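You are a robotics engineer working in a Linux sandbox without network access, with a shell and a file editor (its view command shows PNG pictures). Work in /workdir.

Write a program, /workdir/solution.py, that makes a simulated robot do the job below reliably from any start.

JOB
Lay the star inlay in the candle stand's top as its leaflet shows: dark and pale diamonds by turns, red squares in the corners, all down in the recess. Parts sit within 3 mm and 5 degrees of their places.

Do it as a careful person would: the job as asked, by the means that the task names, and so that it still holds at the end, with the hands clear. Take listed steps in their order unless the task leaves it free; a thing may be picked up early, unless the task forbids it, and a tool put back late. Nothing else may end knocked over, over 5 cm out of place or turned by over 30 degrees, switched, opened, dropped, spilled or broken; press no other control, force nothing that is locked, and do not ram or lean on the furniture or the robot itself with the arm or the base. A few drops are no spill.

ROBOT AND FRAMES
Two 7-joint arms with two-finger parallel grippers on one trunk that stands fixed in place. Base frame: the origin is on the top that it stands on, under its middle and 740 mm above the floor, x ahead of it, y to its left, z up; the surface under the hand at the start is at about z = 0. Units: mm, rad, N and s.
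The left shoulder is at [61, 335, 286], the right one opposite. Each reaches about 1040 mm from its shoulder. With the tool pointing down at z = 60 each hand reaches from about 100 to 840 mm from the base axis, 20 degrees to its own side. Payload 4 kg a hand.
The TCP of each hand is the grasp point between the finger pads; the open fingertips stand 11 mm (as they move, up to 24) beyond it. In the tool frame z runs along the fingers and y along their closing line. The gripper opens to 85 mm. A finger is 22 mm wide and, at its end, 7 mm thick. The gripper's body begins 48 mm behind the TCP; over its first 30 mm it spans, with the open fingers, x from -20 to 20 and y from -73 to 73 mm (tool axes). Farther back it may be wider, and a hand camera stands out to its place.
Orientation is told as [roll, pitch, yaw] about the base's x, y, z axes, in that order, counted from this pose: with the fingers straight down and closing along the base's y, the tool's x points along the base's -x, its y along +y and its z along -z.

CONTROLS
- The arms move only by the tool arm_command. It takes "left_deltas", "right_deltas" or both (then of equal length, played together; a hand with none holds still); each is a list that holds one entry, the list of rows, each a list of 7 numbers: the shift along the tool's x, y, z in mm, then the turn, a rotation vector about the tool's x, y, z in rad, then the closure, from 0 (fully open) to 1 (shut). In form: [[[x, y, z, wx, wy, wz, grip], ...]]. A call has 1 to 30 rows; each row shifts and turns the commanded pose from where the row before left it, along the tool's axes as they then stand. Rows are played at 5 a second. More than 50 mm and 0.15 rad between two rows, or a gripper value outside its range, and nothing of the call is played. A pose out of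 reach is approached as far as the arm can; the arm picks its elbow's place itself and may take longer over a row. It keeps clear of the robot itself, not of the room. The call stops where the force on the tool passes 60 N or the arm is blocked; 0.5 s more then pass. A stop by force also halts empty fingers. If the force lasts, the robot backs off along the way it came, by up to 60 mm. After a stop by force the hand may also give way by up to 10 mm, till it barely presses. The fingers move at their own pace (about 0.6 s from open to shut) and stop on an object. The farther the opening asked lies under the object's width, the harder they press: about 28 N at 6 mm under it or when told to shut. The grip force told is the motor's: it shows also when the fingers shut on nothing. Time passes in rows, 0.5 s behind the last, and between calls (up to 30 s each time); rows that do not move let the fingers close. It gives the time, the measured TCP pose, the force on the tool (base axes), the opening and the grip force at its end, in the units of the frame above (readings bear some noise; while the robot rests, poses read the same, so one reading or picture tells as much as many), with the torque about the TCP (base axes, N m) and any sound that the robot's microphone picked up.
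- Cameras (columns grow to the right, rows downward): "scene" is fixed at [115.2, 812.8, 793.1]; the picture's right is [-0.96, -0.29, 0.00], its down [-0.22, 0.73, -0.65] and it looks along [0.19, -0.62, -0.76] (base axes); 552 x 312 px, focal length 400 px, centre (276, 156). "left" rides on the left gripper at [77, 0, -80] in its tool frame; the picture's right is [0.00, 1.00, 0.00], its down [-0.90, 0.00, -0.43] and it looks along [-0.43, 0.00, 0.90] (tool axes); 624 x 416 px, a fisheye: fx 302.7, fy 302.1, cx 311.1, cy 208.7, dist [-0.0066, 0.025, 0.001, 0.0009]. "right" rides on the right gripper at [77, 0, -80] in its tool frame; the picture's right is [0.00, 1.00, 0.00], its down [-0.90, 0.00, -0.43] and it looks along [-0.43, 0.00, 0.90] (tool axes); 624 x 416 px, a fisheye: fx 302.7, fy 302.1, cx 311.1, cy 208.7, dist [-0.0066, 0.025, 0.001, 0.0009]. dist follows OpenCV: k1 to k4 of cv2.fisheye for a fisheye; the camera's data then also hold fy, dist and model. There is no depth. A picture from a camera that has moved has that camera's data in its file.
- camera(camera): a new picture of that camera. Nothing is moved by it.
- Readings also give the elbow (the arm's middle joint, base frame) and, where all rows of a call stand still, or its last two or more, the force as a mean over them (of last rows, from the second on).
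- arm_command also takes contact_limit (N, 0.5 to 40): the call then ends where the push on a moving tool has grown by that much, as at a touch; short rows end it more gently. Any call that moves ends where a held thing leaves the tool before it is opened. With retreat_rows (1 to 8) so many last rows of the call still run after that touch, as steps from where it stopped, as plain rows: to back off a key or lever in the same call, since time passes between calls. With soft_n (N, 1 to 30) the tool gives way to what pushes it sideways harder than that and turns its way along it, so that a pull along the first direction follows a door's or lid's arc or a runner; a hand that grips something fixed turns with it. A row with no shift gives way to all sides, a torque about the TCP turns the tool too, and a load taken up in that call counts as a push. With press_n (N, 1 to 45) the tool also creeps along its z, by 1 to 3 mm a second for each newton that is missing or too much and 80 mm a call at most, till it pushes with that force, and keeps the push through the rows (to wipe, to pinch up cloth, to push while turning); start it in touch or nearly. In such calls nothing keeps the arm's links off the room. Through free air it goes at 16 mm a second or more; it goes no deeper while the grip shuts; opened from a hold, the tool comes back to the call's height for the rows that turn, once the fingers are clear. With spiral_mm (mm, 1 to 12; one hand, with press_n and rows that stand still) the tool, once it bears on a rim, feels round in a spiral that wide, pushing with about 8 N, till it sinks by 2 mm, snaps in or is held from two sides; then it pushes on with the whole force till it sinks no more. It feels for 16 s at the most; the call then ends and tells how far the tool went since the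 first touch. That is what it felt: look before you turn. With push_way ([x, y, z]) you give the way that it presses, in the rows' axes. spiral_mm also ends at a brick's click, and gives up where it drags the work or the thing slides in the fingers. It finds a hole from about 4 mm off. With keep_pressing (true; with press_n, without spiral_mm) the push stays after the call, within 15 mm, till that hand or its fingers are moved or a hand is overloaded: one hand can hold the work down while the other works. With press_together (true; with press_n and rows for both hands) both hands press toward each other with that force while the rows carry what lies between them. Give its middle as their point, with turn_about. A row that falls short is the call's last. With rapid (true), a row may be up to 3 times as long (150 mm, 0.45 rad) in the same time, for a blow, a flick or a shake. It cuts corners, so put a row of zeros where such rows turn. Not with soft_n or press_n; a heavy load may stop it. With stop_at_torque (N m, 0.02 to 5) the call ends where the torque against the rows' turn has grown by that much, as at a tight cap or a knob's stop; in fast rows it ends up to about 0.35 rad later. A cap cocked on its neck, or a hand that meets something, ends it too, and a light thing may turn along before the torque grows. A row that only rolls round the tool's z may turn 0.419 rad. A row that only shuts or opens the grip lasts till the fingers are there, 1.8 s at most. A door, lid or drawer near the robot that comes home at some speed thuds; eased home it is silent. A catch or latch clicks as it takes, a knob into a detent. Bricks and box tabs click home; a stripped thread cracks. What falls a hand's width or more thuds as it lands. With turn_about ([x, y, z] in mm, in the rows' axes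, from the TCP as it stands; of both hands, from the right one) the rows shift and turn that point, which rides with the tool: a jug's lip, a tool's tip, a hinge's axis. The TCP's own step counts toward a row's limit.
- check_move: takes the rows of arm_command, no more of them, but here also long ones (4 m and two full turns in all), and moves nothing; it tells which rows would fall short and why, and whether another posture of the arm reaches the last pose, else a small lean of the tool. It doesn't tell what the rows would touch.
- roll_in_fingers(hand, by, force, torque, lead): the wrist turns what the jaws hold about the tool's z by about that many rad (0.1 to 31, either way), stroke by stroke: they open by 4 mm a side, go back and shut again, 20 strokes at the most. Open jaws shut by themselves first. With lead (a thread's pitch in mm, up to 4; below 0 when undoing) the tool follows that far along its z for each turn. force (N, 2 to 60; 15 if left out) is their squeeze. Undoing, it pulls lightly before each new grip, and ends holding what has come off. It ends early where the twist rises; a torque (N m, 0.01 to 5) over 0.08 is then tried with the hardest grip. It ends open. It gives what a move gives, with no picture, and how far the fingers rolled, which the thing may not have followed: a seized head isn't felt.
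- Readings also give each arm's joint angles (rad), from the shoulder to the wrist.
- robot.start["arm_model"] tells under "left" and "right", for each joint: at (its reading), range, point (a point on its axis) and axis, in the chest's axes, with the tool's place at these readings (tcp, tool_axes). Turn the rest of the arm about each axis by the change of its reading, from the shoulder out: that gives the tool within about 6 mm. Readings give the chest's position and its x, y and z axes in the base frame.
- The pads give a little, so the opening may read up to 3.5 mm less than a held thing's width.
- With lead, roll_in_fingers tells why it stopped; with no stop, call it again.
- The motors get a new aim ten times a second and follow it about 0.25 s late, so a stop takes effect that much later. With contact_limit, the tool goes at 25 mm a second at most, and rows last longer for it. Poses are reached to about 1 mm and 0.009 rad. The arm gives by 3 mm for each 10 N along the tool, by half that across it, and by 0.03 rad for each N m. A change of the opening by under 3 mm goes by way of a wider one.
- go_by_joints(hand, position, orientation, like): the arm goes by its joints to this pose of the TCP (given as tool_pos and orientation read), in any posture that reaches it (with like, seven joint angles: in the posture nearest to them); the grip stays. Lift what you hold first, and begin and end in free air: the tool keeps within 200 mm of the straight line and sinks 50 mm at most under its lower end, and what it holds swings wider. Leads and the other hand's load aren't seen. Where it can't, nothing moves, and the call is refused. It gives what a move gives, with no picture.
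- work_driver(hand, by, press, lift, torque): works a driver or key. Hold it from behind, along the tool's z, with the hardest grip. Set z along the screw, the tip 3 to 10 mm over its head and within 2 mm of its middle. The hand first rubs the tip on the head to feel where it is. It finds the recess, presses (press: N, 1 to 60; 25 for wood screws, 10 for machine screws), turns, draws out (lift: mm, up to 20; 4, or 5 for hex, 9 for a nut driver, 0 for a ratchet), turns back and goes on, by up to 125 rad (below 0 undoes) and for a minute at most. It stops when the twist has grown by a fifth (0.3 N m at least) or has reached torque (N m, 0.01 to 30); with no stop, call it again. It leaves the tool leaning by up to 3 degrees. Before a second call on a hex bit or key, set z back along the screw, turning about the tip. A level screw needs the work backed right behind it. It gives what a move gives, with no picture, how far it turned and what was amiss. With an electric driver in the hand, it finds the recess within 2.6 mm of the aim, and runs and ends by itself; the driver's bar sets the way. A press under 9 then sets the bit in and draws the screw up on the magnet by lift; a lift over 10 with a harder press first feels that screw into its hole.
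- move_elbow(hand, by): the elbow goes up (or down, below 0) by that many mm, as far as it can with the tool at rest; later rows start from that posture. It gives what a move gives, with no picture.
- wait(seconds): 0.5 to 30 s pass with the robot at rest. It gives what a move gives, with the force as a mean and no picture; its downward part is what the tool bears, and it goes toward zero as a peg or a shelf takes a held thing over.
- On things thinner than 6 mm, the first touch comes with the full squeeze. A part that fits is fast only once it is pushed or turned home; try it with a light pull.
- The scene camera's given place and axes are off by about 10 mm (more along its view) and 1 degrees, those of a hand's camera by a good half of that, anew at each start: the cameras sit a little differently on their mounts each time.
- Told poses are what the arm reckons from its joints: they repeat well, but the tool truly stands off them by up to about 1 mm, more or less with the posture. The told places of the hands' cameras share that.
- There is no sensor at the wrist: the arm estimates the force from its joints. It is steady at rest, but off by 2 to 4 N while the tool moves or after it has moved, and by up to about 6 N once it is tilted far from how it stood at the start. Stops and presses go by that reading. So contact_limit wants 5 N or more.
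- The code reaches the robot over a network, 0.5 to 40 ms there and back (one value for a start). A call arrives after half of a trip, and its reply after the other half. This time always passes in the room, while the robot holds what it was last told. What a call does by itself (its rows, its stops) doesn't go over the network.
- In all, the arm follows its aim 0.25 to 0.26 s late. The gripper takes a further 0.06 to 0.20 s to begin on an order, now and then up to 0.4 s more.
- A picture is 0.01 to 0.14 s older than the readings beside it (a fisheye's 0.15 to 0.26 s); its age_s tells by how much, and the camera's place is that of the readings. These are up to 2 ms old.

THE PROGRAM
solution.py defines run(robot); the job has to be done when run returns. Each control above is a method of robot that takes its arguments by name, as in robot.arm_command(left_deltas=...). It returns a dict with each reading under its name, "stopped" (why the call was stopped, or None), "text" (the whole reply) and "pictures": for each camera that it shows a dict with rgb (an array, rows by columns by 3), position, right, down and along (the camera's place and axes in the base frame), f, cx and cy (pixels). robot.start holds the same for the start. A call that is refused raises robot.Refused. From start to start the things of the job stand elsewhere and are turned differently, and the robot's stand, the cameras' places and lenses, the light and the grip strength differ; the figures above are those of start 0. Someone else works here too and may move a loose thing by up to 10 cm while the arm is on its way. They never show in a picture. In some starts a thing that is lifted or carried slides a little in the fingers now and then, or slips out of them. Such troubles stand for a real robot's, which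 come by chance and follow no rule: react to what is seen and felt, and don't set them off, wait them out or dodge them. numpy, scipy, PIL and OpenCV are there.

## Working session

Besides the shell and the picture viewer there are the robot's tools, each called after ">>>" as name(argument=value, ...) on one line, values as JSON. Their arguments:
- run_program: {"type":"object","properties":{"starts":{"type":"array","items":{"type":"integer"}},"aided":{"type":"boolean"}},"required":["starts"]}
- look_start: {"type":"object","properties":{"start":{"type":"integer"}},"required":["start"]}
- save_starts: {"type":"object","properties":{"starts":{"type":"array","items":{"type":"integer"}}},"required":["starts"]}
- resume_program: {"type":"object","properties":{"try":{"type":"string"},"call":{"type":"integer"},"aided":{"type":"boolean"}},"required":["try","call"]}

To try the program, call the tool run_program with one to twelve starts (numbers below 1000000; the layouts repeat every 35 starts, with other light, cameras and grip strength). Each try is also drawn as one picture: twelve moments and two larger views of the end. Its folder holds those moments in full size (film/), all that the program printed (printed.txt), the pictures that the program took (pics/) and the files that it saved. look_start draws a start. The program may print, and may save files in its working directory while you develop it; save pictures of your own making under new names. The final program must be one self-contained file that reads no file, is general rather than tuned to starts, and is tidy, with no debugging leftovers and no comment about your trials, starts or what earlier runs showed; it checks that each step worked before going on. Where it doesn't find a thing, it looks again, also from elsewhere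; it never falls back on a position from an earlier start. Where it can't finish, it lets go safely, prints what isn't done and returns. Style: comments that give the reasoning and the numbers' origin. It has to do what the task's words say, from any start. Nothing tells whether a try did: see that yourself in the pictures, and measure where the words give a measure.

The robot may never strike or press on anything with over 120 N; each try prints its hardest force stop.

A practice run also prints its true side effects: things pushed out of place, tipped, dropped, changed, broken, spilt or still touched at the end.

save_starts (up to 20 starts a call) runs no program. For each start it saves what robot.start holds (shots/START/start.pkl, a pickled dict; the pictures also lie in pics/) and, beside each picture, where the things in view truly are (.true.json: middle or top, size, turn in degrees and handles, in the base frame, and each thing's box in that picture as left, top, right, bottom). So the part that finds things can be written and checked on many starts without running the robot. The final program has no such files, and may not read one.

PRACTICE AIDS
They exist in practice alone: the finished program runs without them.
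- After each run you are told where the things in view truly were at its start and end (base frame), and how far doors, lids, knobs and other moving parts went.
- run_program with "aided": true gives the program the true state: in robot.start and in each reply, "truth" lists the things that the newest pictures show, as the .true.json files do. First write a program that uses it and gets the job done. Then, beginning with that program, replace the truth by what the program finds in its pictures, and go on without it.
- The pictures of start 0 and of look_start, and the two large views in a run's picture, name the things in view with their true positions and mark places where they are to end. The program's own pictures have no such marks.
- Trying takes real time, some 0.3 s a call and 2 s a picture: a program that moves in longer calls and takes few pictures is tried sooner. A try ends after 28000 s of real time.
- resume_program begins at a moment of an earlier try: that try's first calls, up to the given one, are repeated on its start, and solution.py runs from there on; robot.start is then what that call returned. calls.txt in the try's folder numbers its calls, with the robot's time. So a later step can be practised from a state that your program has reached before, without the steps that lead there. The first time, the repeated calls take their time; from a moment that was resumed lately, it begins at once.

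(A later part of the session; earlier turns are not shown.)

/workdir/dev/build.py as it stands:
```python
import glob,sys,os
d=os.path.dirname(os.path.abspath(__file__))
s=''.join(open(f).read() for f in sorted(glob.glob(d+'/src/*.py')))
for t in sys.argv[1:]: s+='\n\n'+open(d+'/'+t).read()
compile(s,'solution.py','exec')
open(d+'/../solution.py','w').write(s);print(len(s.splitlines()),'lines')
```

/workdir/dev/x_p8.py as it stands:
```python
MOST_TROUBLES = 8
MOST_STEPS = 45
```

View /workdir/runs/022_start2/film.png

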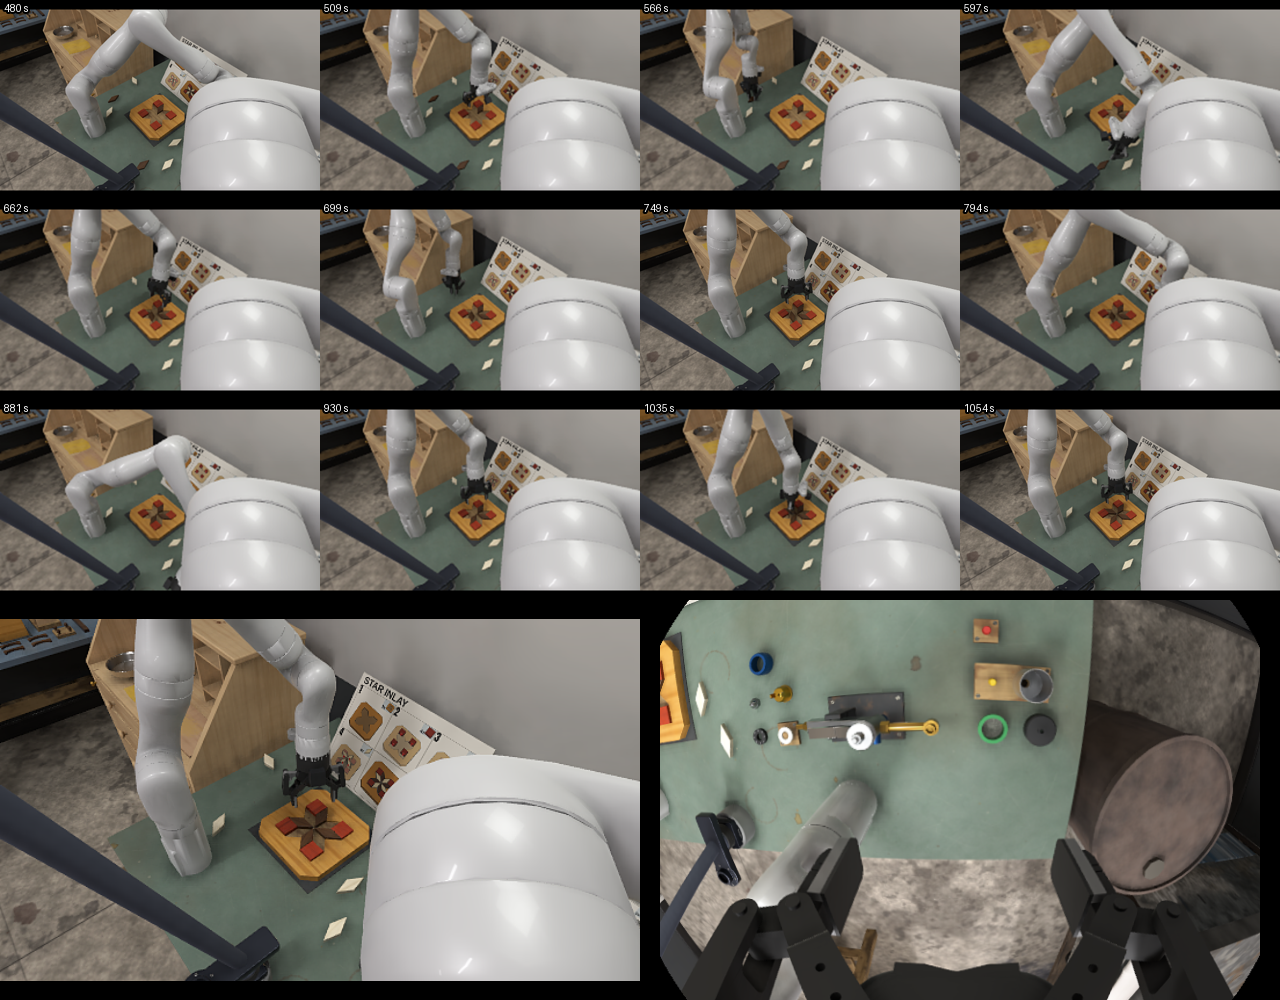

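```bash
cd /workdir && cat dev/src/a_geometry.py dev/src/c_arm.py dev/src/d_hand.py
```

```text
import itertools

import cv2
import numpy as np
from scipy import ndimage, optimize
from scipy.spatial.transform import Rotation

# --------------------------------------------------------------------------------------
# Geometry. Lengths are in mm, angles in rad, poses are 4 x 4 matrices.
# --------------------------------------------------------------------------------------

UP = np.array([0.0, 0.0, 1.0])
TOOL_DOWN = np.diag([-1.0, 1.0, -1.0])      # the tool's axes at roll = pitch = yaw = 0


def pose(place=(0, 0, 0), axes=None):
    T = np.eye(4)
    T[:3, 3] = place
    if axes is not None:
        T[:3, :3] = axes
    return T


def turn(vector):
    return Rotation.from_rotvec(vector).as_matrix()


def flat_pose(x, y, z, yaw):
    return pose((x, y, z), turn(yaw * UP))


def inverse(T):
    return pose(-T[:3, :3].T @ T[:3, 3], T[:3, :3].T)


def carry(T, points):
    return np.asarray(points, float) @ T[:3, :3].T + T[:3, 3]


def raised(T, by):
    return pose(by * UP) @ T


def nudged(T, step):
    """T shifted by step[:3] and turned by step[3:], both in its own axes."""
    return T @ pose(step[:3], turn(step[3:]))


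def step_between(A, B):
    """The step that nudges A into B."""
    D = inverse(A) @ B
    return np.r_[D[:3, 3], Rotation.from_matrix(D[:3, :3]).as_rotvec()]


def yaw_of(T):
    return np.arctan2(T[1, 0], T[0, 0])


def tilt_of(T):
    return np.arccos(np.clip(T[2, 2], -1, 1))


def wrap(angle, period=2 * np.pi):
    return (angle + period / 2) % period - period / 2


def length(vectors):
    return np.linalg.norm(vectors, axis=-1)


def unit(vectors):
    return vectors / (length(vectors)[..., None] + 1e-12)


def fourfold(points):
    """The points and their copies after one, two and three quarter turns."""
    z = np.array([complex(*p) for p in points])
    z = np.concatenate([z * 1j ** k for k in range(4)])
    return np.c_[z.real, z.imag]


class Prism:
    """An upright convex prism. Its frame lies in the middle of its top face."""

    def __init__(self, corners, height, period=2 * np.pi):
        self.corners = np.array(corners, float)             # counter-clockwise
        self.height = height
        self.period = period                                # the turn that maps it on itself
        sides = unit(np.roll(self.corners, -1, 0) - self.corners)
        self.normals = np.c_[sides[:, 1], -sides[:, 0]]
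        self.offsets = (self.normals * self.corners).sum(1)

    def outside(self, points):
        """How far points (own frame) lie outside the outline, seen from above."""
        return (np.asarray(points)[..., :2] @ self.normals.T - self.offsets).max(-1)

    def outline(self, count, margin=0.0, z=0.0):
        """count points on each side, and the outward normals there."""
        return outline_points(self.corners, count, margin, z)

    def vertices(self):
        flat = np.c_[self.corners, np.zeros(len(self.corners))]
        return np.vstack([flat, flat - self.height * UP])

    def hides(self, T, eye, points, grow=0.0):
        """Which points the prism, standing at T, hides from the eye."""
        back = inverse(T)
        eye, points = carry(back, eye), carry(back, points)
        planes = np.vstack([np.c_[self.normals, np.zeros(len(self.normals))], UP, -UP])
        room = np.r_[self.offsets, 0, self.height] + grow - planes @ eye
        rate = (points - eye) @ planes.T
        rate[np.abs(rate) < 1e-9] = 1e-9
        t = room / rate
        enters = np.where(rate < 0, t, 0).max(1)
        leaves = np.where(rate > 0, t, 1).min(1)
        return enters < np.minimum(leaves, 1)


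def outline_points(corners, count, margin=0.0, z=0.0):
    ends = np.roll(corners, -1, 0)
    t = np.linspace(margin, 1 - margin, count)[None, :, None]
    points = (corners[:, None] * (1 - t) + ends[:, None] * t).reshape(-1, 2)
    sides = unit(ends - corners)
    normals = np.repeat(np.c_[sides[:, 1], -sides[:, 0], 0 * sides[:, 0]], count, 0)
    return np.c_[points, np.full(len(points), z)], normals


def block(x, y, height):
    """A box with these half widths."""
    return Prism([(x, -y), (x, y), (-x, y), (-x, -y)], height)


# The work, as measured in the hand cameras and by touch. The star is drawn on a grid of
# 45-degree rhombi; each part is cut a little under its cell, the recess a little over.
GRID = 42.0
PART_PLAY = 0.3
WALL_PLAY = 0.5
THICKNESS = 13.0
BEVEL = 0.8                                 # on the parts' upper and lower edges
RECESS_DEPTH = 5.0
PAD = 3.0                                   # the top lies on a pad, which juts out beside it
RIM_HEIGHT = 24.0                           # above the bench
HALF_DIAGONAL = GRID / np.sqrt(2)
EIGHTH = np.pi / 8

SQUARE_WIDTH = GRID - 2 * PART_PLAY
DIAMOND_WIDTH = HALF_DIAGONAL - 2 * PART_PLAY           # across two parallel sides
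TIP, WAIST = DIAMOND_WIDTH / 2 / np.sin(EIGHTH), DIAMOND_WIDTH / 2 / np.cos(EIGHTH)
SQUARE = Prism(fourfold([(SQUARE_WIDTH / 2, SQUARE_WIDTH / 2)]), THICKNESS, np.pi / 2)
DIAMOND = Prism([(TIP, 0), (0, WAIST), (-TIP, 0), (0, -WAIST)], THICKNESS, np.pi)
SHAPE = {"red": SQUARE, "dark": DIAMOND, "pale": DIAMOND}
WIDTH = {"red": SQUARE_WIDTH, "dark": DIAMOND_WIDTH, "pale": DIAMOND_WIDTH}
NAME = {"red": "red square", "dark": "dark diamond", "pale": "pale diamond"}

TOP = Prism(fourfold([(115, 85), (85, 115)]), 21.0, np.pi / 2)
WALL = GRID + HALF_DIAGONAL + WALL_PLAY
SHOULDER = HALF_DIAGONAL + WALL_PLAY * (1 - np.sqrt(2))
RECESS = fourfold([(GRID + WALL_PLAY * np.sqrt(2), 0), (WALL, SHOULDER), (WALL, WALL),
                   (SHOULDER, WALL)])
LAID = THICKNESS - RECESS_DEPTH             # how far a laid part stands over the rim


def inside_recess(points):
    """How far points (the top's frame) lie inside the recess's wall."""
    x, y = np.abs(points[..., 0]), np.abs(points[..., 1])
    return np.minimum(WALL - np.maximum(x, y), (RECESS[0, 0] - np.abs(x - y)) / np.sqrt(2))


# --------------------------------------------------------------------------------------
# The arms' shape. The robot keeps clear of itself but not of the room, and parts lie close
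# to its feet, so postures and ways are chosen here. All of it works on stacks of postures.
# --------------------------------------------------------------------------------------

def about(axis, angles):
    """The rotations by these angles about one unit axis."""
    K = np.cross(np.eye(3), axis)
    angles = np.asarray(angles, float)[..., None, None]
    return np.eye(3) + np.sin(angles) * K + (1 - np.cos(angles)) * (K @ K)


def about_z_y(first, second):
    return about(UP, first) @ about((0, 1, 0), second)


def z_y_z_angles(R, small):
    """R as turns about z, y and z; of the two answers, the one whose angle number `small`
    stays within a quarter turn."""
    angles = np.stack([np.arctan2(R[:, 1, 2], R[:, 0, 2]), np.arccos(np.clip(R[:, 2, 2], -1, 1)),
                       np.arctan2(R[:, 2, 1], -R[:, 2, 0])], 1)
    other = wrap(angles * (1, -1, 1) + (np.pi, 0, np.pi))
    return np.where(np.abs(angles[:, [small]]) > np.pi / 2, other, angles)


def hand_balls(opening):
    """Balls (x, y, z, radius; tool frame) round the fingers, knuckles, body and cameras."""
    balls = [(0, 0, -70, 36), (0, 0, -118, 41), (-34, 0, -95, 25), (48, 0, -92, 26),
             (78, 0, -92, 26), (0, 0, -165, 42), (0, 0, -210, 42), (0, 0, -255, 46)]
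    for side in (-1, 1):
        balls += [(0, side * (opening / 2 + 5), fingertip(opening) - 13, 13),
                  (0, side * (opening / 2 + 10), -14, 17), (0, side * (opening / 5 + 36), -34, 18),
                  (0, side * 48, -62, 23), (50, side * 26, -147, 27)]
    return np.array(balls, float)


class Chain:
    """One arm's joints, from the robot's own model of it."""

    def __init__(self, model, chest):
        self.low, self.high = np.array(model["range"]).T
        self.points = carry(chest, model["point"])
        self.axes = unit(np.array(model["axis"]) @ chest[:3, :3].T)
        # The model is told in the start posture. Turned back to all joints at zero, the arm
        # stands straight up, and its axes lie along z and y by turns.
        back = self.frames(-np.array([model["at"]]))[0]
        self.points = np.array([carry(T, p) for T, p in zip(back, self.points)])
        self.axes = np.array([T[:3, :3] @ a for T, a in zip(back, self.axes)])
        tool_axes = Rotation.from_matrix(np.array(model["tool_axes"]).T).as_matrix()
        self.tool = back[6] @ chest @ pose(model["tcp"], tool_axes)
        self.signs = np.sign(self.axes[:, 1] + self.axes[:, 2])
        self.shoulder = np.r_[self.points[0, :2], self.points[1, 2]]
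        self.upper, self.fore, self.hand = np.diff(np.r_[self.points[[1, 3, 5], 2], self.tool[2, 3]])

    def frames(self, q):
        """For each posture and joint, how the link behind that joint has moved."""
        T, frames = np.eye(4), []
        for axis, point, angles in zip(self.axes, self.points, q.T):
            motion = np.tile(np.eye(4), (len(q), 1, 1))
            motion[:, :3, :3] = about(axis, angles)
            motion[:, :3, 3] = point - motion[:, :3, :3] @ point
            T = T @ motion
            frames.append(T)
        return np.stack(frames, 1)

    def tool_pose(self, q):
        return self.frames(np.atleast_2d(q))[:, 6] @ self.tool

    def layout(self, q):
        """The tool poses, the joints' points, and the Jacobians (turns count 300 mm a rad)."""
        frames = self.frames(q)
        tool = frames[:, 6] @ self.tool
        axes = np.einsum("njab,jb->nja", frames[..., :3, :3], self.axes)
        points = np.einsum("njab,jb->nja", frames[..., :3, :3], self.points) + frames[..., :3, 3]
        J = np.concatenate([np.cross(axes, tool[:, None, :3, 3] - points), 300 * axes], 2)
        return tool, points, J.transpose(0, 2, 1)

    def solve(self, targets, swivels):
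        """Postures for tool poses, with the elbow swivelled out of its highest place by these
        angles, and what each costs: infinite out of reach, high near stops and singularities."""
        reach = targets[:, :3, 3] - self.hand * targets[:, :3, 2] - self.shoulder
        span = length(reach)
        bend = np.arccos(np.clip((span ** 2 - self.upper ** 2 - self.fore ** 2)
                                 / (2 * self.upper * self.fore), -1, 0.99))
        lean = np.arctan2(self.fore * np.sin(bend), self.upper + self.fore * np.cos(bend))
        upper = (about_z_y(np.arctan2(reach[:, 1], reach[:, 0]), np.arccos(reach[:, 2] / span))
                 @ about_z_y(swivels, -lean))
        fore = upper @ about((0, 1, 0), bend)
        wrist = fore.transpose(0, 2, 1) @ targets[:, :3, :3] @ self.tool[:3, :3].T
        q = np.c_[z_y_z_angles(upper, 2), bend, z_y_z_angles(wrist, 0)] * self.signs
        # That ideal arm lacks the links' few mm of offset; Newton steps take them up.
        for _ in range(4):
            tool, _, J = self.layout(q)
            twist = np.cross(tool[:, :3, :3], targets[:, :3, :3], axis=1).sum(2) / 2
            miss = np.c_[targets[:, :3, 3] - tool[:, :3, 3], 300 * twist]
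            stiffness = J @ J.transpose(0, 2, 1)
            q += (J.transpose(0, 2, 1)
                  @ np.linalg.solve(stiffness + 50 * np.eye(6), miss[..., None]))[..., 0]
        q = wrap(q)
        spare = np.minimum(q - self.low, self.high - q)
        weakest = np.sqrt(np.abs(np.linalg.eigvalsh(stiffness)[:, 0]))      # mm a rad
        cost = (swivels ** 2 + 0.2 * q[:, 4] ** 2 + (np.maximum(0, 1 - weakest / 110) * 2.5) ** 2
                + ((np.maximum(0, 1 - spare / (0.3, 0.3, 0.3, 0.15, 0.3, 0.3, 0.45)) * 2) ** 2).sum(1))
        return q, np.where((length(miss) < 1.5) & (spare.min(1) > 0.03), cost, np.inf)

    def balls(self, q, opening):
        """The middles and radii of balls round the hand and, after them, the links."""
        tool, points, _ = self.layout(q)
        hand = hand_balls(opening)
        middles = [np.einsum("nab,kb->nka", tool[:, :3, :3], hand[:, :3]) + tool[:, None, :3, 3]]
        for near, far, shares in ((5, 3, np.linspace(0, 1, 6)), (3, 1, np.linspace(0.15, 0.6, 4))):
            middles.append(points[:, [near]] + shares[:, None] * (points[:, [far]] - points[:, [near]]))
        return np.concatenate(middles, 1), np.r_[hand[:, 3], np.full(10, 54.0)]


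# --------------------------------------------------------------------------------------
# Moving one hand
# --------------------------------------------------------------------------------------

class Trouble(Exception):
    """A step did not work out; the job looks again and goes on from what it then sees."""


class NoWay(Trouble):
    """A move was not even begun."""


FULL_OPENING = 85.0
TOUCH = 8.0                 # N; the force reading wanders by 4 N either way as the tool moves
HOP = np.array([0.5, 0.4, 0.5, 0.5, 0.9, 0.6, 1.7])     # rad; go_by_joints takes these straight


class Hand:
    """One arm with its gripper and camera. Rows count from the commanded pose, the aim."""

    def __init__(self, robot, side):
        self.robot, self.side, self.reading = robot, side, robot.start
        self.bias = np.eye(4)
        chest = pose(robot.start["chest position"], np.array(robot.start["chest axes"]).T)
        self.chain = Chain(robot.start["arm_model"][side], chest)
        picture = robot.start["pictures"][side]
        self.lens = Lens(picture, inverse(self.pose) @ told_camera_pose(picture))
        self.aim, self.closure = self.pose, 1 - min(self.opening / FULL_OPENING, 1)
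        self.calibrated = self.settled = False

    @property
    def pose(self):
        axes = Rotation.from_euler("xyz", self.reading[self.side + "_orientation"]).as_matrix()
        return pose(self.reading[self.side + "_tool_pos"], axes @ TOOL_DOWN) @ self.bias

    @property
    def joints(self):
        return np.array(self.reading[self.side + "_joint angles"])

    @property
    def opening(self):
        return self.reading[self.side + "_width"]

    def play(self, steps, **options):
        """Plays rows; True if they all ran. After a stop the aim is where the tool stands."""
        rows = [[*map(float, step), float(self.closure)] for step in steps]
        for first in range(0, len(rows), 30):
            self.reading = self.robot.arm_command(
                **{self.side + "_deltas": [rows[first:first + 30]]}, **options)
            self.settled = not np.any(steps[-2:])
            if self.reading["stopped"]:
                self.aim, self.settled = self.pose, False
                return False
        return True

    def glide(self, *targets, pace=20.0, rest=False, **options):
        """Goes in straight lines through the targets, pace mm a row. With rest it then stands
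        still long enough for a picture."""
        steps = []
        for target in targets:
            whole = step_between(self.aim, target)
            count = int(np.ceil(max(length(whole[:3]) / pace, length(whole[3:]) / 0.1, 0.5)))
            for row in range(count):
                steps.append(np.r_[turn(-whole[3:] * row / count) @ whole[:3], whole[3:]] / count)
            self.aim = target
        steps += [np.zeros(6)] * (3 * rest)
        return self.play(steps, **options)

    def feel_down(self, *targets, pace, rest=False):
        """Glides down till it touches something; True if it never did. As the force reading
        wanders, a touch only counts if it is felt a second time."""
        for _ in range(2):
            if self.glide(*targets, pace=pace, rest=rest, contact_limit=TOUCH):
                return True
            targets = [T for T in targets[:-1] if T[2, 3] < self.aim[2, 3]] + [targets[-1]]
        return False

    def open_to(self, opening):
        self.closure = np.clip(1 - opening / FULL_OPENING, 0, 1)
        self.play([np.zeros(6)])
        # Now and then the gripper begins late, so the fingers get time till they stand still.
        for _ in range(4):
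            before = self.opening
            if abs(before - opening) < 1.5:
                break
            self.play([np.zeros(6)] * 2)
            if abs(self.opening - before) < 0.5:
                break

    def follow(self, postures):
        """Goes by the joints through these postures, in hops short enough to be straight."""
        start = self.joints
        for goal in postures:
            count = int(np.ceil(max((np.abs(goal - start) / HOP).max(), 0.5)))
            for q in np.linspace(start, goal, count + 1)[1:]:
                self.hop(q)
            start = goal

    def hop(self, q):
        target = self.chain.tool_pose(q)[0]
        angles = Rotation.from_matrix(target[:3, :3] @ TOOL_DOWN).as_euler("xyz")
        try:
            self.reading = self.robot.go_by_joints(hand=self.side, position=target[:3, 3].tolist(),
                                                   orientation=angles.tolist(), like=q.tolist())
        except self.robot.Refused as refusal:
            raise NoWay(f"the {self.side} arm refused a move: {refusal}")
        self.aim, self.settled = target @ self.bias, False
        if self.reading["stopped"]:
            self.aim = self.pose
            raise Trouble(f"the {self.side} arm was stopped: {self.reading['stopped']}")

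    def look(self):
        """A picture from this hand. It lags the readings, so the hand has to be at rest. The tool's
        reading strays from the camera's told place by up to 1 mm with the posture. All else is
        measured from the camera, so from here on the reading is corrected to agree with it."""
        if not self.settled:
            self.play([np.zeros(6)] * 2)
        view = View(self.robot.camera(camera=self.side)["pictures"][self.side], self.lens, self.opening)
        aim, self.bias = self.aim @ inverse(self.bias), np.eye(4)
        self.bias = inverse(self.pose) @ view.tool
        self.aim = aim @ self.bias
        return view
```

```bash
cd /workdir && cat dev/src/h_job.py | head -360
```

```text
# --------------------------------------------------------------------------------------
# The job
# --------------------------------------------------------------------------------------

HIGH = TALLEST + 60         # a TCP height that clears everything, seen or not
HOVER = 55.0                # from a grip on the bench up to where the load clears the work
PLUMB = 0.44                # the lean of the tool at which its camera looks straight down
DETOUR = 6.0                # what it costs to put a part down elsewhere and grip it anew
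HOPELESS = 60.0             # a plan that costs more than this is not tried
PRESS = 10.0                # N on a part's face; enough to drag it, and far from marking wood
MOST_STEPS = 120             # twelve parts need thirteen steps if all goes well
MOST_TROUBLES = 25


def tool_axes(yaw, tilt=0.0):
    return turn(yaw * UP) @ TOOL_DOWN @ turn((0, tilt, 0))


def bearing(hand, point):
    return np.arctan2(*(point[:2] - hand.chain.shoulder[:2])[::-1])


class Plan:
    """Which part to grip how, with the posture over it; slot is None if it is only moved."""

    def __init__(self, cost, part, grips, number, posture, slot=None):
        self.cost, self.part, self.grips, self.posture, self.slot = cost, part, grips, posture, slot
        self.grip = grips.poses[number]


class Job:
    def __init__(self, robot):
        self.robot = robot
        self.hands = [Hand(robot, side) for side in ("left", "right")]
        self.room, self.work = Room(self.hands), Work()
        self.hand = self.hands[0]
        self.laying = {kind: laying_grips(kind) for kind in SHAPE}
        self.moving = {kind: moving_grips(kind) + face_grips(kind) for kind in SHAPE}
        self.held = None                    # the part in the fingers; its T is in the tool's frame
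        self.gripped, self.hold = 0.0, None     # the opening at which they met it, and its Hold
        self.across = []                    # where between the pads the squares' middles sat
        self.mishaps, self.examined = [], 0     # places where a part was missed or lost
        self.setbacks = self.alarms = 0     # troubles, and slides seen, since a part was last laid
        self.unsearched = np.ones(self.room.height.shape)
        self.chance = np.random.default_rng(0)

    # ---- Getting about ----

    def rise(self):
        """Straight up, if the hand is down among the work."""
        hand = self.hand
        tips = hand.aim[2, 3] + 24 * hand.aim[2, 2]
        if tips < OVER_WORK:
            above = raised(hand.aim, 12)
            hand.glide(above, backed_off(above, OVER_WORK - tips), pace=12)

    def travel(self, hand, posture):
        """Takes a hand to a posture, by a way on which it and its load clear the work and the room."""
        self.rise()
        load = 0 if self.held is None else carry(self.held.T, SHAPE[self.held.kind].vertices())[:, 2].max()
        hand.follow(self.room.way(hand, hand.joints, posture, hand.opening, OVER_WORK + np.clip(load - 24, 0, 15)))

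    def reach_any(self, hand, targets, costs=0.0, limit=8.0):
        """Goes to the handiest of these tool poses. False if none is safe."""
        q, cost, _ = self.room.postures(hand, targets, hand.opening)
        total = np.where(cost < limit, cost + costs + np.abs(q - hand.joints).max(1) / 3, np.inf)
        for best in np.argsort(total)[:3]:
            if np.isfinite(total[best]):
                try:
                    self.travel(hand, q[best])
                    return True
                except NoWay:
                    continue
        return False

    # ---- Looking round ----

    def rough_top(self):
        """Roughly where the top is, from the first pictures; straight ahead if they don't show it."""
        pictures = self.robot.start["pictures"]
        views = [View(pictures[hand.side], hand.lens, hand.opening) for hand in self.hands]
        views.append(View(pictures["scene"], Lens(pictures["scene"], np.eye(4))))
        score, T = max((spot_top(view) for view in views), key=lambda spotted: spotted[0])
        return T[:3, 3] if score > 0.12 else np.array([320.0, 0, RIM_HEIGHT])

    def choose_hand(self, place):
        """One hand reaches all that lies round the top: the nearer. The other makes room."""
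        for hand in self.hands:
            hand.glide(raised(hand.aim, max(HIGH - hand.aim[2, 3], 0)), pace=40)
        self.hand, idle = sorted(self.hands, key=lambda hand: length(hand.chain.shoulder - place))
        outward = np.radians(50) * np.sign(idle.chain.shoulder[1])
        aside = idle.chain.shoulder * (1, 1, 0) + turn(outward * UP) @ (260, 0, HIGH + 20)
        yaws = np.arange(0, 6.2, np.pi / 6)
        self.reach_any(idle, np.array([pose(aside, tool_axes(yaw)) for yaw in yaws]))

    def look(self):
        """A picture from the working hand, in which its load counts as a part of the hand."""
        view = self.hand.look()
        if self.held is not None:
            view.hand.append((SHAPE[self.held.kind], view.tool @ self.held.T))
        return view

    def look_at(self, point, distances, yaws, tilts):
        """A picture of a point, from as early a choice of distance, yaw and tilt as is handy;
        None if there is no safe pose for it. The point falls a little above the picture's
        middle, since the fingers fill its lower part."""
        mount, targets, costs = self.hand.lens.mount, [], []
        for (i, distance), yaw, (k, tilt) in itertools.product(enumerate(distances), yaws, enumerate(tilts)):
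            axes = tool_axes(yaw, tilt)
            targets.append(pose(point - axes @ carry(mount, distance * np.array([0, -0.1, 1])), axes))
            costs.append(0.7 * i + 0.5 * k)
        if self.reach_any(self.hand, np.array(targets), np.array(costs), limit=2.5):
            return self.look()
        return None

    def take_in(self, view):
        """Enters a picture in the floor plan. What was in its frame but didn't show as bare
        may hide a part, so it stays worth a look from elsewhere."""
        framed, bare = self.room.carve(view, self.work.top, self.work.bodies())
        self.unsearched[framed] *= np.where(bare, 0.05, 0.2)[framed]

    def roam(self, middle, spread, count):
        """Gives pictures from above, each of the place near the middle that is least searched."""
        near = np.exp(-(length(self.room.xy - middle[:2]) / spread) ** 2 / 2)
        near *= (self.room.xy[..., 0] > -100) & (self.room.xy[..., 0] < FARTHEST - 60)      # on the bench
        for _ in range(count):
            worth = cv2.GaussianBlur(near * self.unsearched, (0, 0), 90 / Room.CELL)
            point = np.r_[self.room.xy[np.unravel_index(worth.argmax(), worth.shape)], 0]
            yaws = self.chance.uniform(0, 1) + np.arange(0, 6.2, np.pi / 4)
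            view = self.look_at(point, (330, 420, 520), yaws, (PLUMB, 0.0, -0.3))
            if view is None:
                self.unsearched[length(self.room.xy - point[:2]) < 130] *= 0.1
                continue
            yield view
            self.take_in(view)

    def find_top(self, near):
        """Looks from above till the top is seen; gives the pictures taken."""
        views = []
        for view in self.roam(near, 250, 10):
            views.append(view)
            if self.work.find_top(view):
                return views
        raise Trouble("the candle stand's top is not to be found")

    def yaws_round(self, point, degrees):
        """Yaws for the hand over a point, about the middle of the wrist's range, from the nearer end on."""
        middle = bearing(self.hand, point) + np.pi
        return middle + np.radians(degrees) * (1 if wrap(yaw_of(self.hand.aim) - np.pi - middle) < 0 else -1)

    def calibrate_camera(self):
        """The camera sits some 5 mm off its told place, far more than the job allows. The top's
        edges, seen with the hand turned five ways, put that right. Gives the pictures taken."""
        hand, work = self.hand, self.work
        views, tops = [], []
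        for number, yaw in enumerate(self.yaws_round(work.top[:3, 3], (-120, -60, 0, 60, 120))):
            distances = (165, 210, 270, 350, 460)[number % 2:]
            view = self.look_at(work.top[:3, 3], distances, yaw + np.array([0, 0.25, -0.25]),
                                (0.0, PLUMB)[::-1 if number % 2 else 1])
            if view is not None and work.find_top(view):
                views.append(view)
                tops.append(work.top)
                self.room.carve(view, work.top, [])
        if len(views) < 3:
            raise Trouble("the top can't be seen from enough sides")
        top, disagreement = calibrate(hand.lens, views, tops)
        if disagreement > 1.5:
            hand.lens.correct(np.zeros(10))
            raise Trouble("the pictures of the top disagree")
        work.top, hand.calibrated = top, True
        return views

    def survey(self):
        """Finds the top, calibrates the camera on it and finds the parts round it."""
        work = self.work
        views = self.find_top(self.rough_top() if work.top is None else work.top[:3, 3])
        views += self.calibrate_camera()
        self.room.forget()
        self.unsearched[:] = 1
        for view in views:
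            work.notice(view)
            self.take_in(view)
        self.seek(SHAPE, work.top[:3, 3], 300, 8)

    def seek(self, kinds, middle, spread, count):
        """Looks round till all parts of these kinds are accounted for."""
        if self.work.missing(kinds):
            for view in self.roam(middle, spread, count):
                self.work.notice(view)
                if not self.work.missing(kinds):
                    self.take_in(view)
                    break

    def look_round(self, point, nearest):
        """Pictures of a point from three sides, which also tell how high things lie there."""
        self.rise()
        self.hand.open_to(FULL_OPENING)
        views = [self.look_at(point, nearest * np.array([1, 1.25, 1.65, 2.3]), yaw + np.array([0, 0.25, -0.25]),
                              (-0.1, 0.1, PLUMB))
                 for yaw in self.yaws_round(point, (-100, 0, 100) + self.chance.uniform(-12, 12, 3))]
        return [view for view in views if view is not None]

    def inspect(self):
        """Finds out what lies in and on the top."""
        work = self.work
        views, tops = self.look_round(work.top[:3, 3], 200), []
        if len(views) < 2:
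            raise Trouble("there is too little room to look at the top")
        for view in views:
            if not work.track_top(view):
                self.find_top(work.top[:3, 3])
                raise Trouble("the top is no longer where it was")
            tops.append(work.top)
        # The top itself is the best measure of where each picture was taken from.
        for view, top in zip(views, tops):
            view.shift(work.top @ inverse(top))
        work.review(views)
        for view in views:
            self.take_in(view)

    def examine(self, place):
        """Finds out what lies round a place of the bench where a part was lost."""
        views = self.look_round(np.r_[place[:2], 0], 240)
        if len(views) > 1:
            self.work.find_fallen(views, place, 130)
        for view in views:
            self.take_in(view)

    # ---- Choosing ----

    def misses(self, part):
        return sum(length(place[:2] - part.T[:2, 3]) < 20 for place in self.mishaps)

    def pick_costs(self, part, grips):
        """For each grip, the posture over the part and what gripping it so costs."""
        work, tools = self.work, part.T @ grips.poses
        gap = np.minimum(hand_gap(tools, (grips.width, grips.opening), work.top, work.bodies(but=part)),
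                         hand_gap(tools, (grips.opening,), work.top, [(SHAPE[part.kind], part.T)]) + 2)
        q, cost = np.zeros((len(tools), 7)), np.full(len(tools), np.inf)
        clear = (gap > 0.8) & (tools[:, 2, 2] < -0.5)
        if clear.any():
            q[clear], cost[clear] = self.descent_costs(tools[clear], HOVER, grips.opening)
        # After more than one setback in a row, other grips get their chance.
        shuffle = np.clip(max(self.setbacks, self.misses(part)) - 1, 0, 2) * self.chance.uniform(0, 1.5, len(tools))
        return q, cost + grips.costs + np.maximum(0, 3 - gap) / 2 + shuffle

    def descent_costs(self, tools, height, opening):
        """The postures at this height over the tool poses, and the costs of going down from there."""
        low, cost, swivels = self.room.postures(self.hand, tools, opening)
        q, above = self.hand.chain.solve(backed_off(tools, height), swivels)
        fine = np.isfinite(cost + above) & (np.abs(q - low).max(1) < 0.8)
        if fine.any():
            above[fine] += self.room.risk(self.hand, q[fine], opening)
        return q, np.where(fine, np.maximum(cost, above), np.inf)

    def place_costs(self, slot, grips):
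        """For each grip, the best of the part's like poses in a slot (the top's frame), the
        posture over that, and its cost."""
        work, kind = self.work, SLOTS[slot][0]
        seats = np.array(alike(work.seat(slot), kind))
        tools = (work.top @ seats[:, None] @ grips).reshape(-1, 4, 4)
        lifted = raised(tools, LAYING_DEPTH[kind] + 1.3 if kind == "pale" else 1.0)
        gap = hand_gap(lifted, (WIDTH[kind], WIDTH[kind] + RELEASE_PLAY), work.top, work.bodies())
        q, cost = np.zeros((len(tools), 7)), np.full(len(tools), np.inf)
        clear = gap > 0.5
        if clear.any():
            q[clear], cost[clear] = self.descent_costs(tools[clear], 40, WIDTH[kind] + RELEASE_PLAY)
        return seats, q.reshape(len(seats), -1, 7), (cost + np.maximum(0, 2 - gap)).reshape(len(seats), -1)

    def plan_laying(self, parts, slots):
        plans = []
        grips = self.laying[parts[0].kind]
        places = [(slot, *self.place_costs(slot, grips.poses)[1:]) for slot in slots]
        for part in parts:
            q, cost = self.pick_costs(part, grips)
            cost = cost + np.abs(q - self.hand.joints).max(1) / 3
            for slot, place_q, place_cost in places:
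                total = (cost + place_cost + np.abs(place_q - q).max(2) / 3).min(0)
                plans.append(Plan(total.min(), part, grips, total.argmin(), q[total.argmin()], slot))
        return plans

    def plan_moving(self, parts):
        plans = []
        for part in parts:
            for grips in self.moving[part.kind]:
                q, cost = self.pick_costs(part, grips)
                cost = cost + np.abs(q - self.hand.joints).max(1) / 3
                plans.append(Plan(cost.min() + DETOUR, part, grips, cost.argmin(), q[cost.argmin()]))
        return plans

    def plan(self, parts):
        """The cheapest next move with one of these parts."""
        kind = self.next_kind()
        slots = [slot for slot in range(len(SLOTS)) if SLOTS[slot][0] == kind and slot not in self.work.laid]
        fitting = [part for part in parts if part.kind == kind and tilt_of(part.T) < 0.02]
        plans = self.plan_laying(fitting, slots) if fitting else []
        if not plans or min(plan.cost for plan in plans) > DETOUR + 2:
            plans += self.plan_moving(parts)
        return min(plans, key=lambda plan: plan.cost + self.misses(plan.part))

    # ---- Handling ----

    def measure_anew(self, view, part):
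        """The part may have been moved meanwhile, and from close by it is seen far better."""
        work = self.work
        # On the top, wood borders on wood, and fewer edges show.
        fit = work.measure(view, part, 0.45 if work.on_top(part.T) else work.bar - 0.12)
        if fit is None:
            work.loose.remove(part)
            work.notice(view)
            raise Trouble(f"a {NAME[part.kind]} is no longer where it was")
        part.T, part.doubt = nearest_alike(fit.T, part.kind, part.T), 0.0
        work.notice(view)
        self.take_in(view)

    def approach(self, plan):
        """Brings the open hand over a part; gives the plan that holds for it as seen from there."""
        hand, work, part = self.hand, self.work, plan.part
        # A costly grip may bring the arm near something. Looks from a safe distance come first
        # then; they bear out the part, and show how much room there is round it.
        while plan.cost - DETOUR * (plan.slot is None) > 4 and part.looks < 2 and not work.on_top(part.T):
            part.looks += 1
            yaws = self.chance.uniform(0, 6.2) + np.array([0, 0.5, -0.5, 1, -1, 1.6, -1.6])
            view = self.look_at(part.T[:3, 3], (200, 260, 330, 460), yaws, (PLUMB, 0.2))
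            if view is not None and not part.rough:
                self.measure_anew(view, part)
                plan = self.plan([part])
        for _ in range(4):
            if plan.cost > HOPELESS:
                raise Trouble(f"the hand can't get at a {NAME[part.kind]}")
            self.rise()
            hand.open_to(plan.grips.opening)
            self.travel(hand, plan.posture)
            if part.rough:
                return plan
            before = part.T
            self.measure_anew(hand.look(), part)
            miss = step_between(before, part.T)
            gap = hand_gap((part.T @ plan.grip)[None], (plan.grips.width, plan.grips.opening),
                           work.top, work.bodies(but=part))[0]
            if length(miss[:3]) < 12 and length(miss[3:]) < 0.2 and gap > 0.5:
                return plan
            plan = self.plan([part])
        raise Trouble(f"a {NAME[part.kind]} can't be measured")

    def grip(self, plan):
        """Goes down on the part and takes it."""
        hand, part = self.hand, plan.part
        tool, part.doubt = part.T @ plan.grip, np.inf
        above = raised(tool, 15)
        if not (hand.glide(backed_off(above, 12)) and hand.feel_down(above, tool, pace=3)):
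            raise Trouble(f"the fingers met something on their way to a {NAME[part.kind]}")
        hand.open_to(plan.grips.width - 10)
        # The pads give by up to 3.5; a diamond taken by its tips turns a little instead.
        if not -5 < hand.opening - plan.grips.width < 3:
            hand.open_to(plan.grips.opening)
            raise Trouble(f"the fingers missed a {NAME[part.kind]}")
        self.work.loose = [each for each in self.work.loose if each is not part]
```

```bash
cd /workdir && cat dev/src/h_job.py | tail -n +361; python3 dev/build.py log.py x_p8.py; cat dev/sum.sh
```

```text
        self.held, self.gripped, lying, part.T = part, hand.opening, part.T, inverse(hand.pose) @ part.T
        if plan.slot is None:
            return
        # The fingers hide little of a square's sides, so the squares tell where the pads centre a part.
        across = np.median(self.across) if self.across and part.kind != "red" else None
        self.hold = Hold(hand.look(), part.kind, lying, across)
        if not self.hold.measured:
            plan.slot = None
            return
        part.T = self.hold.T
        if part.kind == "red":
            self.across.append(part.T[1, 3])

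    def fetch(self, plan):
        """Takes a part to its slot or, if it can't be laid as it is gripped, to a handier spot."""
        hand, place = self.hand, plan.part.T[:3, 3]
        try:
            plan = self.approach(plan)
            self.grip(plan)
        except Trouble:
            self.mishaps.append(place)
            raise
        above = raised(hand.aim, 15)
        hand.glide(above, backed_off(above, HOVER - 15), pace=12, rest=True)
        self.check_hold()
        if plan.slot is None:
            self.put_aside()
        else:
            self.lay(plan.slot)

    def holds(self):
        """Fingers that have shut further than on the part have lost it."""
        if self.held is not None and self.hand.opening < self.gripped - 4:
            self.held = None
            self.mishaps.append(self.hand.pose[:3, 3])
        return self.held is not None

    def check_hold(self):
        name = NAME[self.held.kind]
        if not self.holds():
            raise Trouble(f"a {name} slipped out of the fingers")

    def measure_work(self):
        """Checks that the held part hasn't slid, and measures the work anew. The same camera saw
        both, so its errors and the arm's drop out of the way from the one to the other."""
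        view = self.look()
        self.check_hold()
        if not self.work.track_top(view):
            self.work.find_top(view)
            raise Trouble("the top is no longer where it was")
        # A shadow that hides the edges would do so again, so each alarm in a row takes more proof.
        if self.hold.kept(view) < 0.2 - 0.08 * self.alarms:
            self.alarms += 1
            raise Trouble(f"a {NAME[self.held.kind]} has slid in the fingers")
        self.work.track_laid(view)

    def tool_for(self, place):
        """The tool pose that puts the held part at a pose in the top's frame."""
        return self.work.top @ place @ inverse(self.held.T)

    def settle_at(self, place, within, back):
        """Brings the held part to a pose in the top's frame. The arm ignores steps under 1 mm
        and lands up to 0.5 mm off, but reads its pose to 0.1 mm; so it draws back by a shift
        and comes anew till it has landed well. False if it was stopped."""
        hand, corners = self.hand, SHAPE[self.held.kind].vertices()[4:]
        aim = wanted = self.tool_for(place)
        back = pose(self.work.top[:3, :3] @ back)
        if not hand.glide(aim, pace=4, rest=True):
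            return False
        for attempt in range(6):
            miss = carry(hand.pose @ self.held.T, corners) - carry(wanted @ self.held.T, corners)
            if length(miss[:, :2]).max() < within + 0.03 * attempt:
                break
            aim = nudged(aim, 0.5 * step_between(hand.pose, wanted))
            if not hand.glide(back @ aim, aim, pace=3.5, rest=True):
                return False
        return True

    def lay(self, slot):
        """Carries the held part to a slot, sets it in and checks that it sits there."""
        hand, work, part = self.hand, self.work, self.held
        kind = part.kind
        seats, q, cost = self.place_costs(slot, inverse(part.T)[None])
        best = (cost[:, 0] + np.abs(q[:, 0] - hand.joints).max(1) / 3).argmin()
        if not np.isfinite(cost[best, 0]):
            raise Trouble(f"the {NAME[kind]} sits badly in the fingers")
        self.travel(hand, q[best, 0])
        seat = lambda: nearest_alike(work.seat(slot), kind, seats[best])
        for _ in range(2):
            self.measure_work()
            if self.set_pale(seat) if kind == "pale" else self.set_against_wall(seat):
                break
            hand.glide(raised(hand.aim, 20))
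        else:
            raise Trouble(f"the {NAME[kind]} doesn't go in")
        hand.open_to(WIDTH[kind] + RELEASE_PLAY)
        self.held, self.alarms, work.laid[slot] = None, 0, seat()
        above = raised(hand.aim, 12)
        hand.glide(above, backed_off(above, 45), pace=12, rest=True)
        view = hand.look()
        if not (work.track_top(view) and work.confirm_laid(view, slot)):
            raise Trouble(f"a {NAME[kind]} may not sit in its place")
        work.track_laid(view)
        self.setbacks = 0
        if kind != "pale":      # it went down in the fingers; a pale one fell the last bit
            work.felt.add(slot)

    def fingers_clear(self, place):
        openings = self.hand.opening, WIDTH[self.held.kind] + RELEASE_PLAY
        return hand_gap(self.tool_for(place)[None], openings, self.work.top, self.work.bodies())[0]

    def set_against_wall(self, seat):
        """Squares and dark diamonds have open room toward the star's middle. They go down where
        there is the most of it, to 1.2 mm over the floor, and then slide out to their seats."""
        def room(shift):
            place = raised(pose(shift) @ seat(), 1.2)
            outline = carry(work.top @ place, SHAPE[self.held.kind].outline(30, z=3 - THICKNESS)[0])
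            return min(gap_to_work(outline, work.top, work.bodies()).min(), self.fingers_clear(place) + 1)

        hand, work = self.hand, self.work
        if self.fingers_clear(raised(seat(), 1.2)) < 0:
            raise Trouble(f"the {NAME[self.held.kind]} sits badly in the fingers")
        inward = max((-by * unit(seat()[:3, 3] * (1, 1, 0)) for by in (2.4, 2.9, 3.6, 4.5, 5.5)), key=room)
        gate, low = (self.tool_for(raised(pose(inward) @ seat(), z)) for z in (THICKNESS + 3, 1.2))
        if not (hand.glide(gate, pace=10) and hand.feel_down(low, pace=2.6, rest=True)):
            return False
        self.measure_work()
        return self.settle_at(raised(seat(), 1.2), 0.45, 2.4 * unit(inward))

    def set_pale(self, seat):
        """A pale diamond is lined up just over its neighbours, and goes straight down between
        them till the fingertips are about to meet them."""
        hand = self.hand
        gate = THICKNESS + 2.5
        if not hand.glide(self.tool_for(raised(seat(), gate)), pace=10, rest=True):
            return False
        self.measure_work()
        if not self.settle_at(raised(seat(), gate), 0.3, 3 * UP):
            return False
        lowest = next((z for z in np.arange(1.0, 9.5, 0.25) if self.fingers_clear(raised(seat(), z)) > 0.8), None)
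        if lowest is None:
            raise Trouble("the pale diamond sits badly in the fingers")
        if not hand.feel_down(raised(hand.aim, lowest - gate), pace=1.5, rest=True):
            return False
        # Caught on a neighbour, it would pivot in the fingers rather than push back.
        self.measure_work()
        return True

    def free_spots(self):
        """The best spots of the bench to put a part down on, and what each costs."""
        hand, work = self.hand, self.work
        spots = self.room.at_level(THICKNESS / 2)[::4, ::4].reshape(-1, 3)
        free = np.minimum(self.room.clearance(spots), TOP.outside(carry(inverse(work.top), spots)) - 10)
        for place in [T[:3, 3] for _, T in work.bodies()] + self.mishaps[-3:]:
            free = np.minimum(free, length((spots - place)[:, :2]) - TIP)
        away = length(spots[:, :2] - hand.chain.shoulder[:2])
        green = cv2.blur(np.float32(self.room.green), (17, 17))[::4, ::4].ravel()       # not the pad's edge
        costs = ((np.maximum(0, 85 - free) / 15) ** 2 + (np.maximum(0, np.abs(away - 420) - 120) / 40) ** 2
                 + 10 * (1 - green) + length(spots - hand.aim[:3, 3]) / 300
                 + self.chance.uniform(0, 0.5, len(spots)))
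        chosen = [spot for spot in np.argsort(costs)[:30] if free[spot] > TIP + 10]
        if not chosen:
            raise Trouble("there is no free spot on the bench")
        return spots[chosen] * (1, 1, 0), costs[chosen]

    def put_aside(self):
        """Puts the held part down on a free and handy spot of the bench. One that is held by its
        faces is let go at 45 degrees, twice the lean at which it tips over, and falls flat."""
        hand, work, part = self.hand, self.work, self.held
        by_faces = abs(part.T[1, 2]) > 0.7
        rest = pose(axes=turn(by_faces * np.pi / 4 * unit(np.cross(UP, part.T[2, :3]))))
        rest = raised(rest, (5.0 if by_faces else 0.5) - carry(rest, SHAPE[part.kind].vertices())[:, 2].min())
        spots, costs = self.free_spots()
        yaws = np.arange(0, 6.2, np.pi / 6)
        places = np.array([flat_pose(*spot, yaw) @ rest for spot in spots for yaw in yaws])
        tools, opening = places @ inverse(part.T), min(hand.opening + 14, FULL_OPENING)
        q, cost = self.descent_costs(tools, HOVER, opening)
        cost += np.repeat(costs, len(yaws)) + np.abs(q - hand.joints).max(1) / 3
        cost += 100 * (hand_gap(raised(tools, 3), (opening,), work.top, work.bodies()) < 1)
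        best = cost.argmin()
        if cost[best] > HOPELESS:
            raise Trouble("there is no handy spot on the bench")
        spot = spots[best // len(yaws)]
        self.travel(hand, q[best])
        view = self.look()
        self.check_hold()
        if sum(ground_shares(view, spot + TIP * np.mgrid[-1:1:7j, -1:1:7j, :1].reshape(3, -1).T)) < 0.75:
            self.mishaps.append(spot)
            raise Trouble("a spot of the bench is no longer free")
        above = backed_off(tools[best], 15)
        hand.glide(backed_off(above, 10))
        hand.feel_down(above, tools[best], pace=2)
        self.check_hold()
        hand.open_to(opening)
        self.held = None
        hand.glide(above, backed_off(above, HOVER - 15), pace=12, rest=True)
        if by_faces:
            self.examine(spot)
        else:
            work.loose.append(Part(part.kind, levelled(places[best], THICKNESS)))
            work.notice(hand.look())

    def coax(self, part, goal):
        """Drags a part that lies on the top toward a pose in the top's frame, with the shut fingertips
        on its face, and stirs it there so that it drops past whatever it is caught on. Gives how
        far the face then is over that of a laid part, at the spot that was highest."""
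        def height():
            return (inverse(work.top) @ hand.pose @ inverse(ways.poses[best]))[2, 3] - LAID

        hand, work, ways = self.hand, self.work, touches()
        lying, corners = inverse(work.top) @ part.T, SHAPE[part.kind].vertices()[:4]
        heights = carry(lying, corners)[:, 2]
        spot = carry(lying, 0.3 * corners[heights.argmax()] * (np.ptp(heights) > 1.5))
        face = flat_pose(*spot, yaw_of(lying))
        q, cost = self.descent_costs(work.top @ face @ ways.poses, 40, 0.0)
        best = (cost + ways.costs + np.abs(q - hand.joints).max(1) / 3).argmin()
        if cost[best] > HOPELESS:
            raise Trouble(f"the hand can't get at a {NAME[part.kind]}")
        self.rise()
        hand.open_to(0)
        self.travel(hand, q[best])
        if not work.track_top(hand.look()):
            raise Trouble("the top is no longer where it was")
        tool = work.top @ face @ ways.poses[best]
        hand.glide(raised(tool, 16))
        touched = not hand.feel_down(raised(tool, LAID - 6 - spot[2]), pace=1.5)
        # Anything lower than a laid part's face is the rim or the floor, and no part.
        if touched and height() > -3:
            # The stirring is wider than the play in a slot, and ends against the recess's wall.
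            drag = carry(nearest_alike(goal, part.kind, lying) @ inverse(lying), spot) - spot
            angles = np.linspace(0, 4 * np.pi, 17) + np.arctan2(goal[1, 3], goal[0, 3])
            path = np.vstack([np.linspace(0, 1, 2 + int(length(drag) / 1.5))[:, None] * drag,
                              drag + 2.5 * np.c_[np.cos(angles), np.sin(angles), 0 * angles]])
            into_tool = work.top[:3, :3].T @ tool[:3, :3]
            steps = np.diff(path * (1, 1, 0), axis=0) @ into_tool
            hand.play(np.c_[steps, 0 * steps], press_n=PRESS, push_way=(-UP @ into_tool).tolist())
            hand.aim = hand.pose
        return height()

    def clear_top(self, part):
        """Deals with a part that lies loose on the top. One that has all but reached its slot is
        coaxed in; else it is lifted out or, where the fingers find no room, dragged elsewhere."""
        work = self.work
        slot = work.slot_under(part)
        if slot is None or self.misses(part) % 3 == 2:
            plan = self.plan([part])
            if plan.cost < HOPELESS:
                return self.fetch(plan)
        self.mishaps.append(part.T[:3, 3])
        if part.rough:
            raise Trouble(f"the hand can't get at a {NAME[part.kind]}")
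        if slot is None:
            shifts = [pose(turn(yaw * UP) @ (12, 0, 0)) @ part.T for yaw in self.chance.uniform(0, 6.3, 5)]
            outline = SHAPE[part.kind].outline(6, z=3 - THICKNESS)[0]
            room = gap_to_work(in_poses(np.array(shifts), outline), work.top, work.bodies(but=part)).mean(1)
            self.coax(part, levelled(inverse(work.top) @ shifts[room.argmax()], LAID))
        elif abs(self.coax(part, work.seat(slot))) < 1.5:
            work.laid[slot] = work.seat(slot)
            work.felt.add(slot)
        self.inspect()

    # ---- The whole ----

    def next_kind(self):
        return next((kind for slot, (kind, _) in enumerate(SLOTS) if slot not in self.work.laid), None)

    def recover(self):
        """After trouble: frees the hand, and looks at everything that may have changed."""
        work = self.work
        self.unsearched[:] = 1
        self.hand.play([np.zeros(6)] * 2)
        if self.holds():
            self.put_aside()
        self.inspect()
        kinds, looked = [self.next_kind() or "pale"], []
        for number, place in list(enumerate(self.mishaps))[:-5:-1]:
            if ((number >= self.examined or work.missing(kinds)) and not work.on_top(pose(place), -20)
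                    and all(length((place - other)[:2]) > 50 for other in looked)):
                self.examine(place)
                looked.append(place)
        self.examined = len(self.mishaps)
        self.seek(kinds, work.top[:3, 3], 350, 12)
        if work.missing(kinds):
            work.bar = max(work.bar - 0.06, 0.58)

    def step(self):
        """Does the next thing that is to be done. True once the star is seen to be whole."""
        work, kind = self.work, self.next_kind()
        strays = [part for part in work.loose if work.on_top(part.T)]
        parts = [part for part in work.loose if part.kind == kind]
        if kind is None:
            self.inspect()
            return self.next_kind() is None
        if strays:
            self.clear_top(max(strays, key=lambda part: part.T[2, 3]))
        elif parts:
            self.fetch(self.plan(parts))
        else:
            raise Trouble(f"no {NAME[kind]} is to be seen")
        return False

    def run(self):
        self.choose_hand(self.rough_top())
        troubled, troubles = False, 0
        for _ in range(MOST_STEPS):
            try:
                if not self.hand.calibrated:
                    self.survey()
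                elif troubled:
                    self.recover()
                elif self.step():
                    break
                troubled = False
            except Trouble as trouble:
                print(f"Looking again: {trouble}.")
                troubled, troubles, self.setbacks = True, troubles + 1, self.setbacks + 1
                if troubles > MOST_TROUBLES:
                    break
        self.finish()

    def finish(self):
        """Lets go of what is still held, lifts the hand clear and tells how far the job got."""
        hand = self.hand
        try:
            if self.holds():
                self.put_aside()
        except Trouble:
            if self.holds():
                hand.feel_down(raised(hand.aim, -hand.aim[2, 3]), pace=3)
                hand.open_to(hand.opening + 10)
        self.rise()
        open_slots = [NAME[kind] for slot, (kind, _) in enumerate(SLOTS) if slot not in self.work.laid]
        print("Not laid: " + ", ".join(open_slots) + "." if open_slots else "The star is laid.")


def run(robot):
    Job(robot).run()
2390 lines
#!/bin/bash
# dev/sum.sh run-number : the notable lines of each start's log
for d in runs/$1_start*; do echo "== $d"; grep -E "calib|TROUBLE|STOP|LAID [0-9]+ False|PUT_ASIDE|EXAMINE|FOUND missing (\[\] [a-z]|\['.)|COAX|SLOT [0-9]+ (False|True False)|hold False|standing" $d/log.txt | sed -e 's/: the force on the tool changed by.*as far along as the tool got//' | cut -c1-${2:-170}; done
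```

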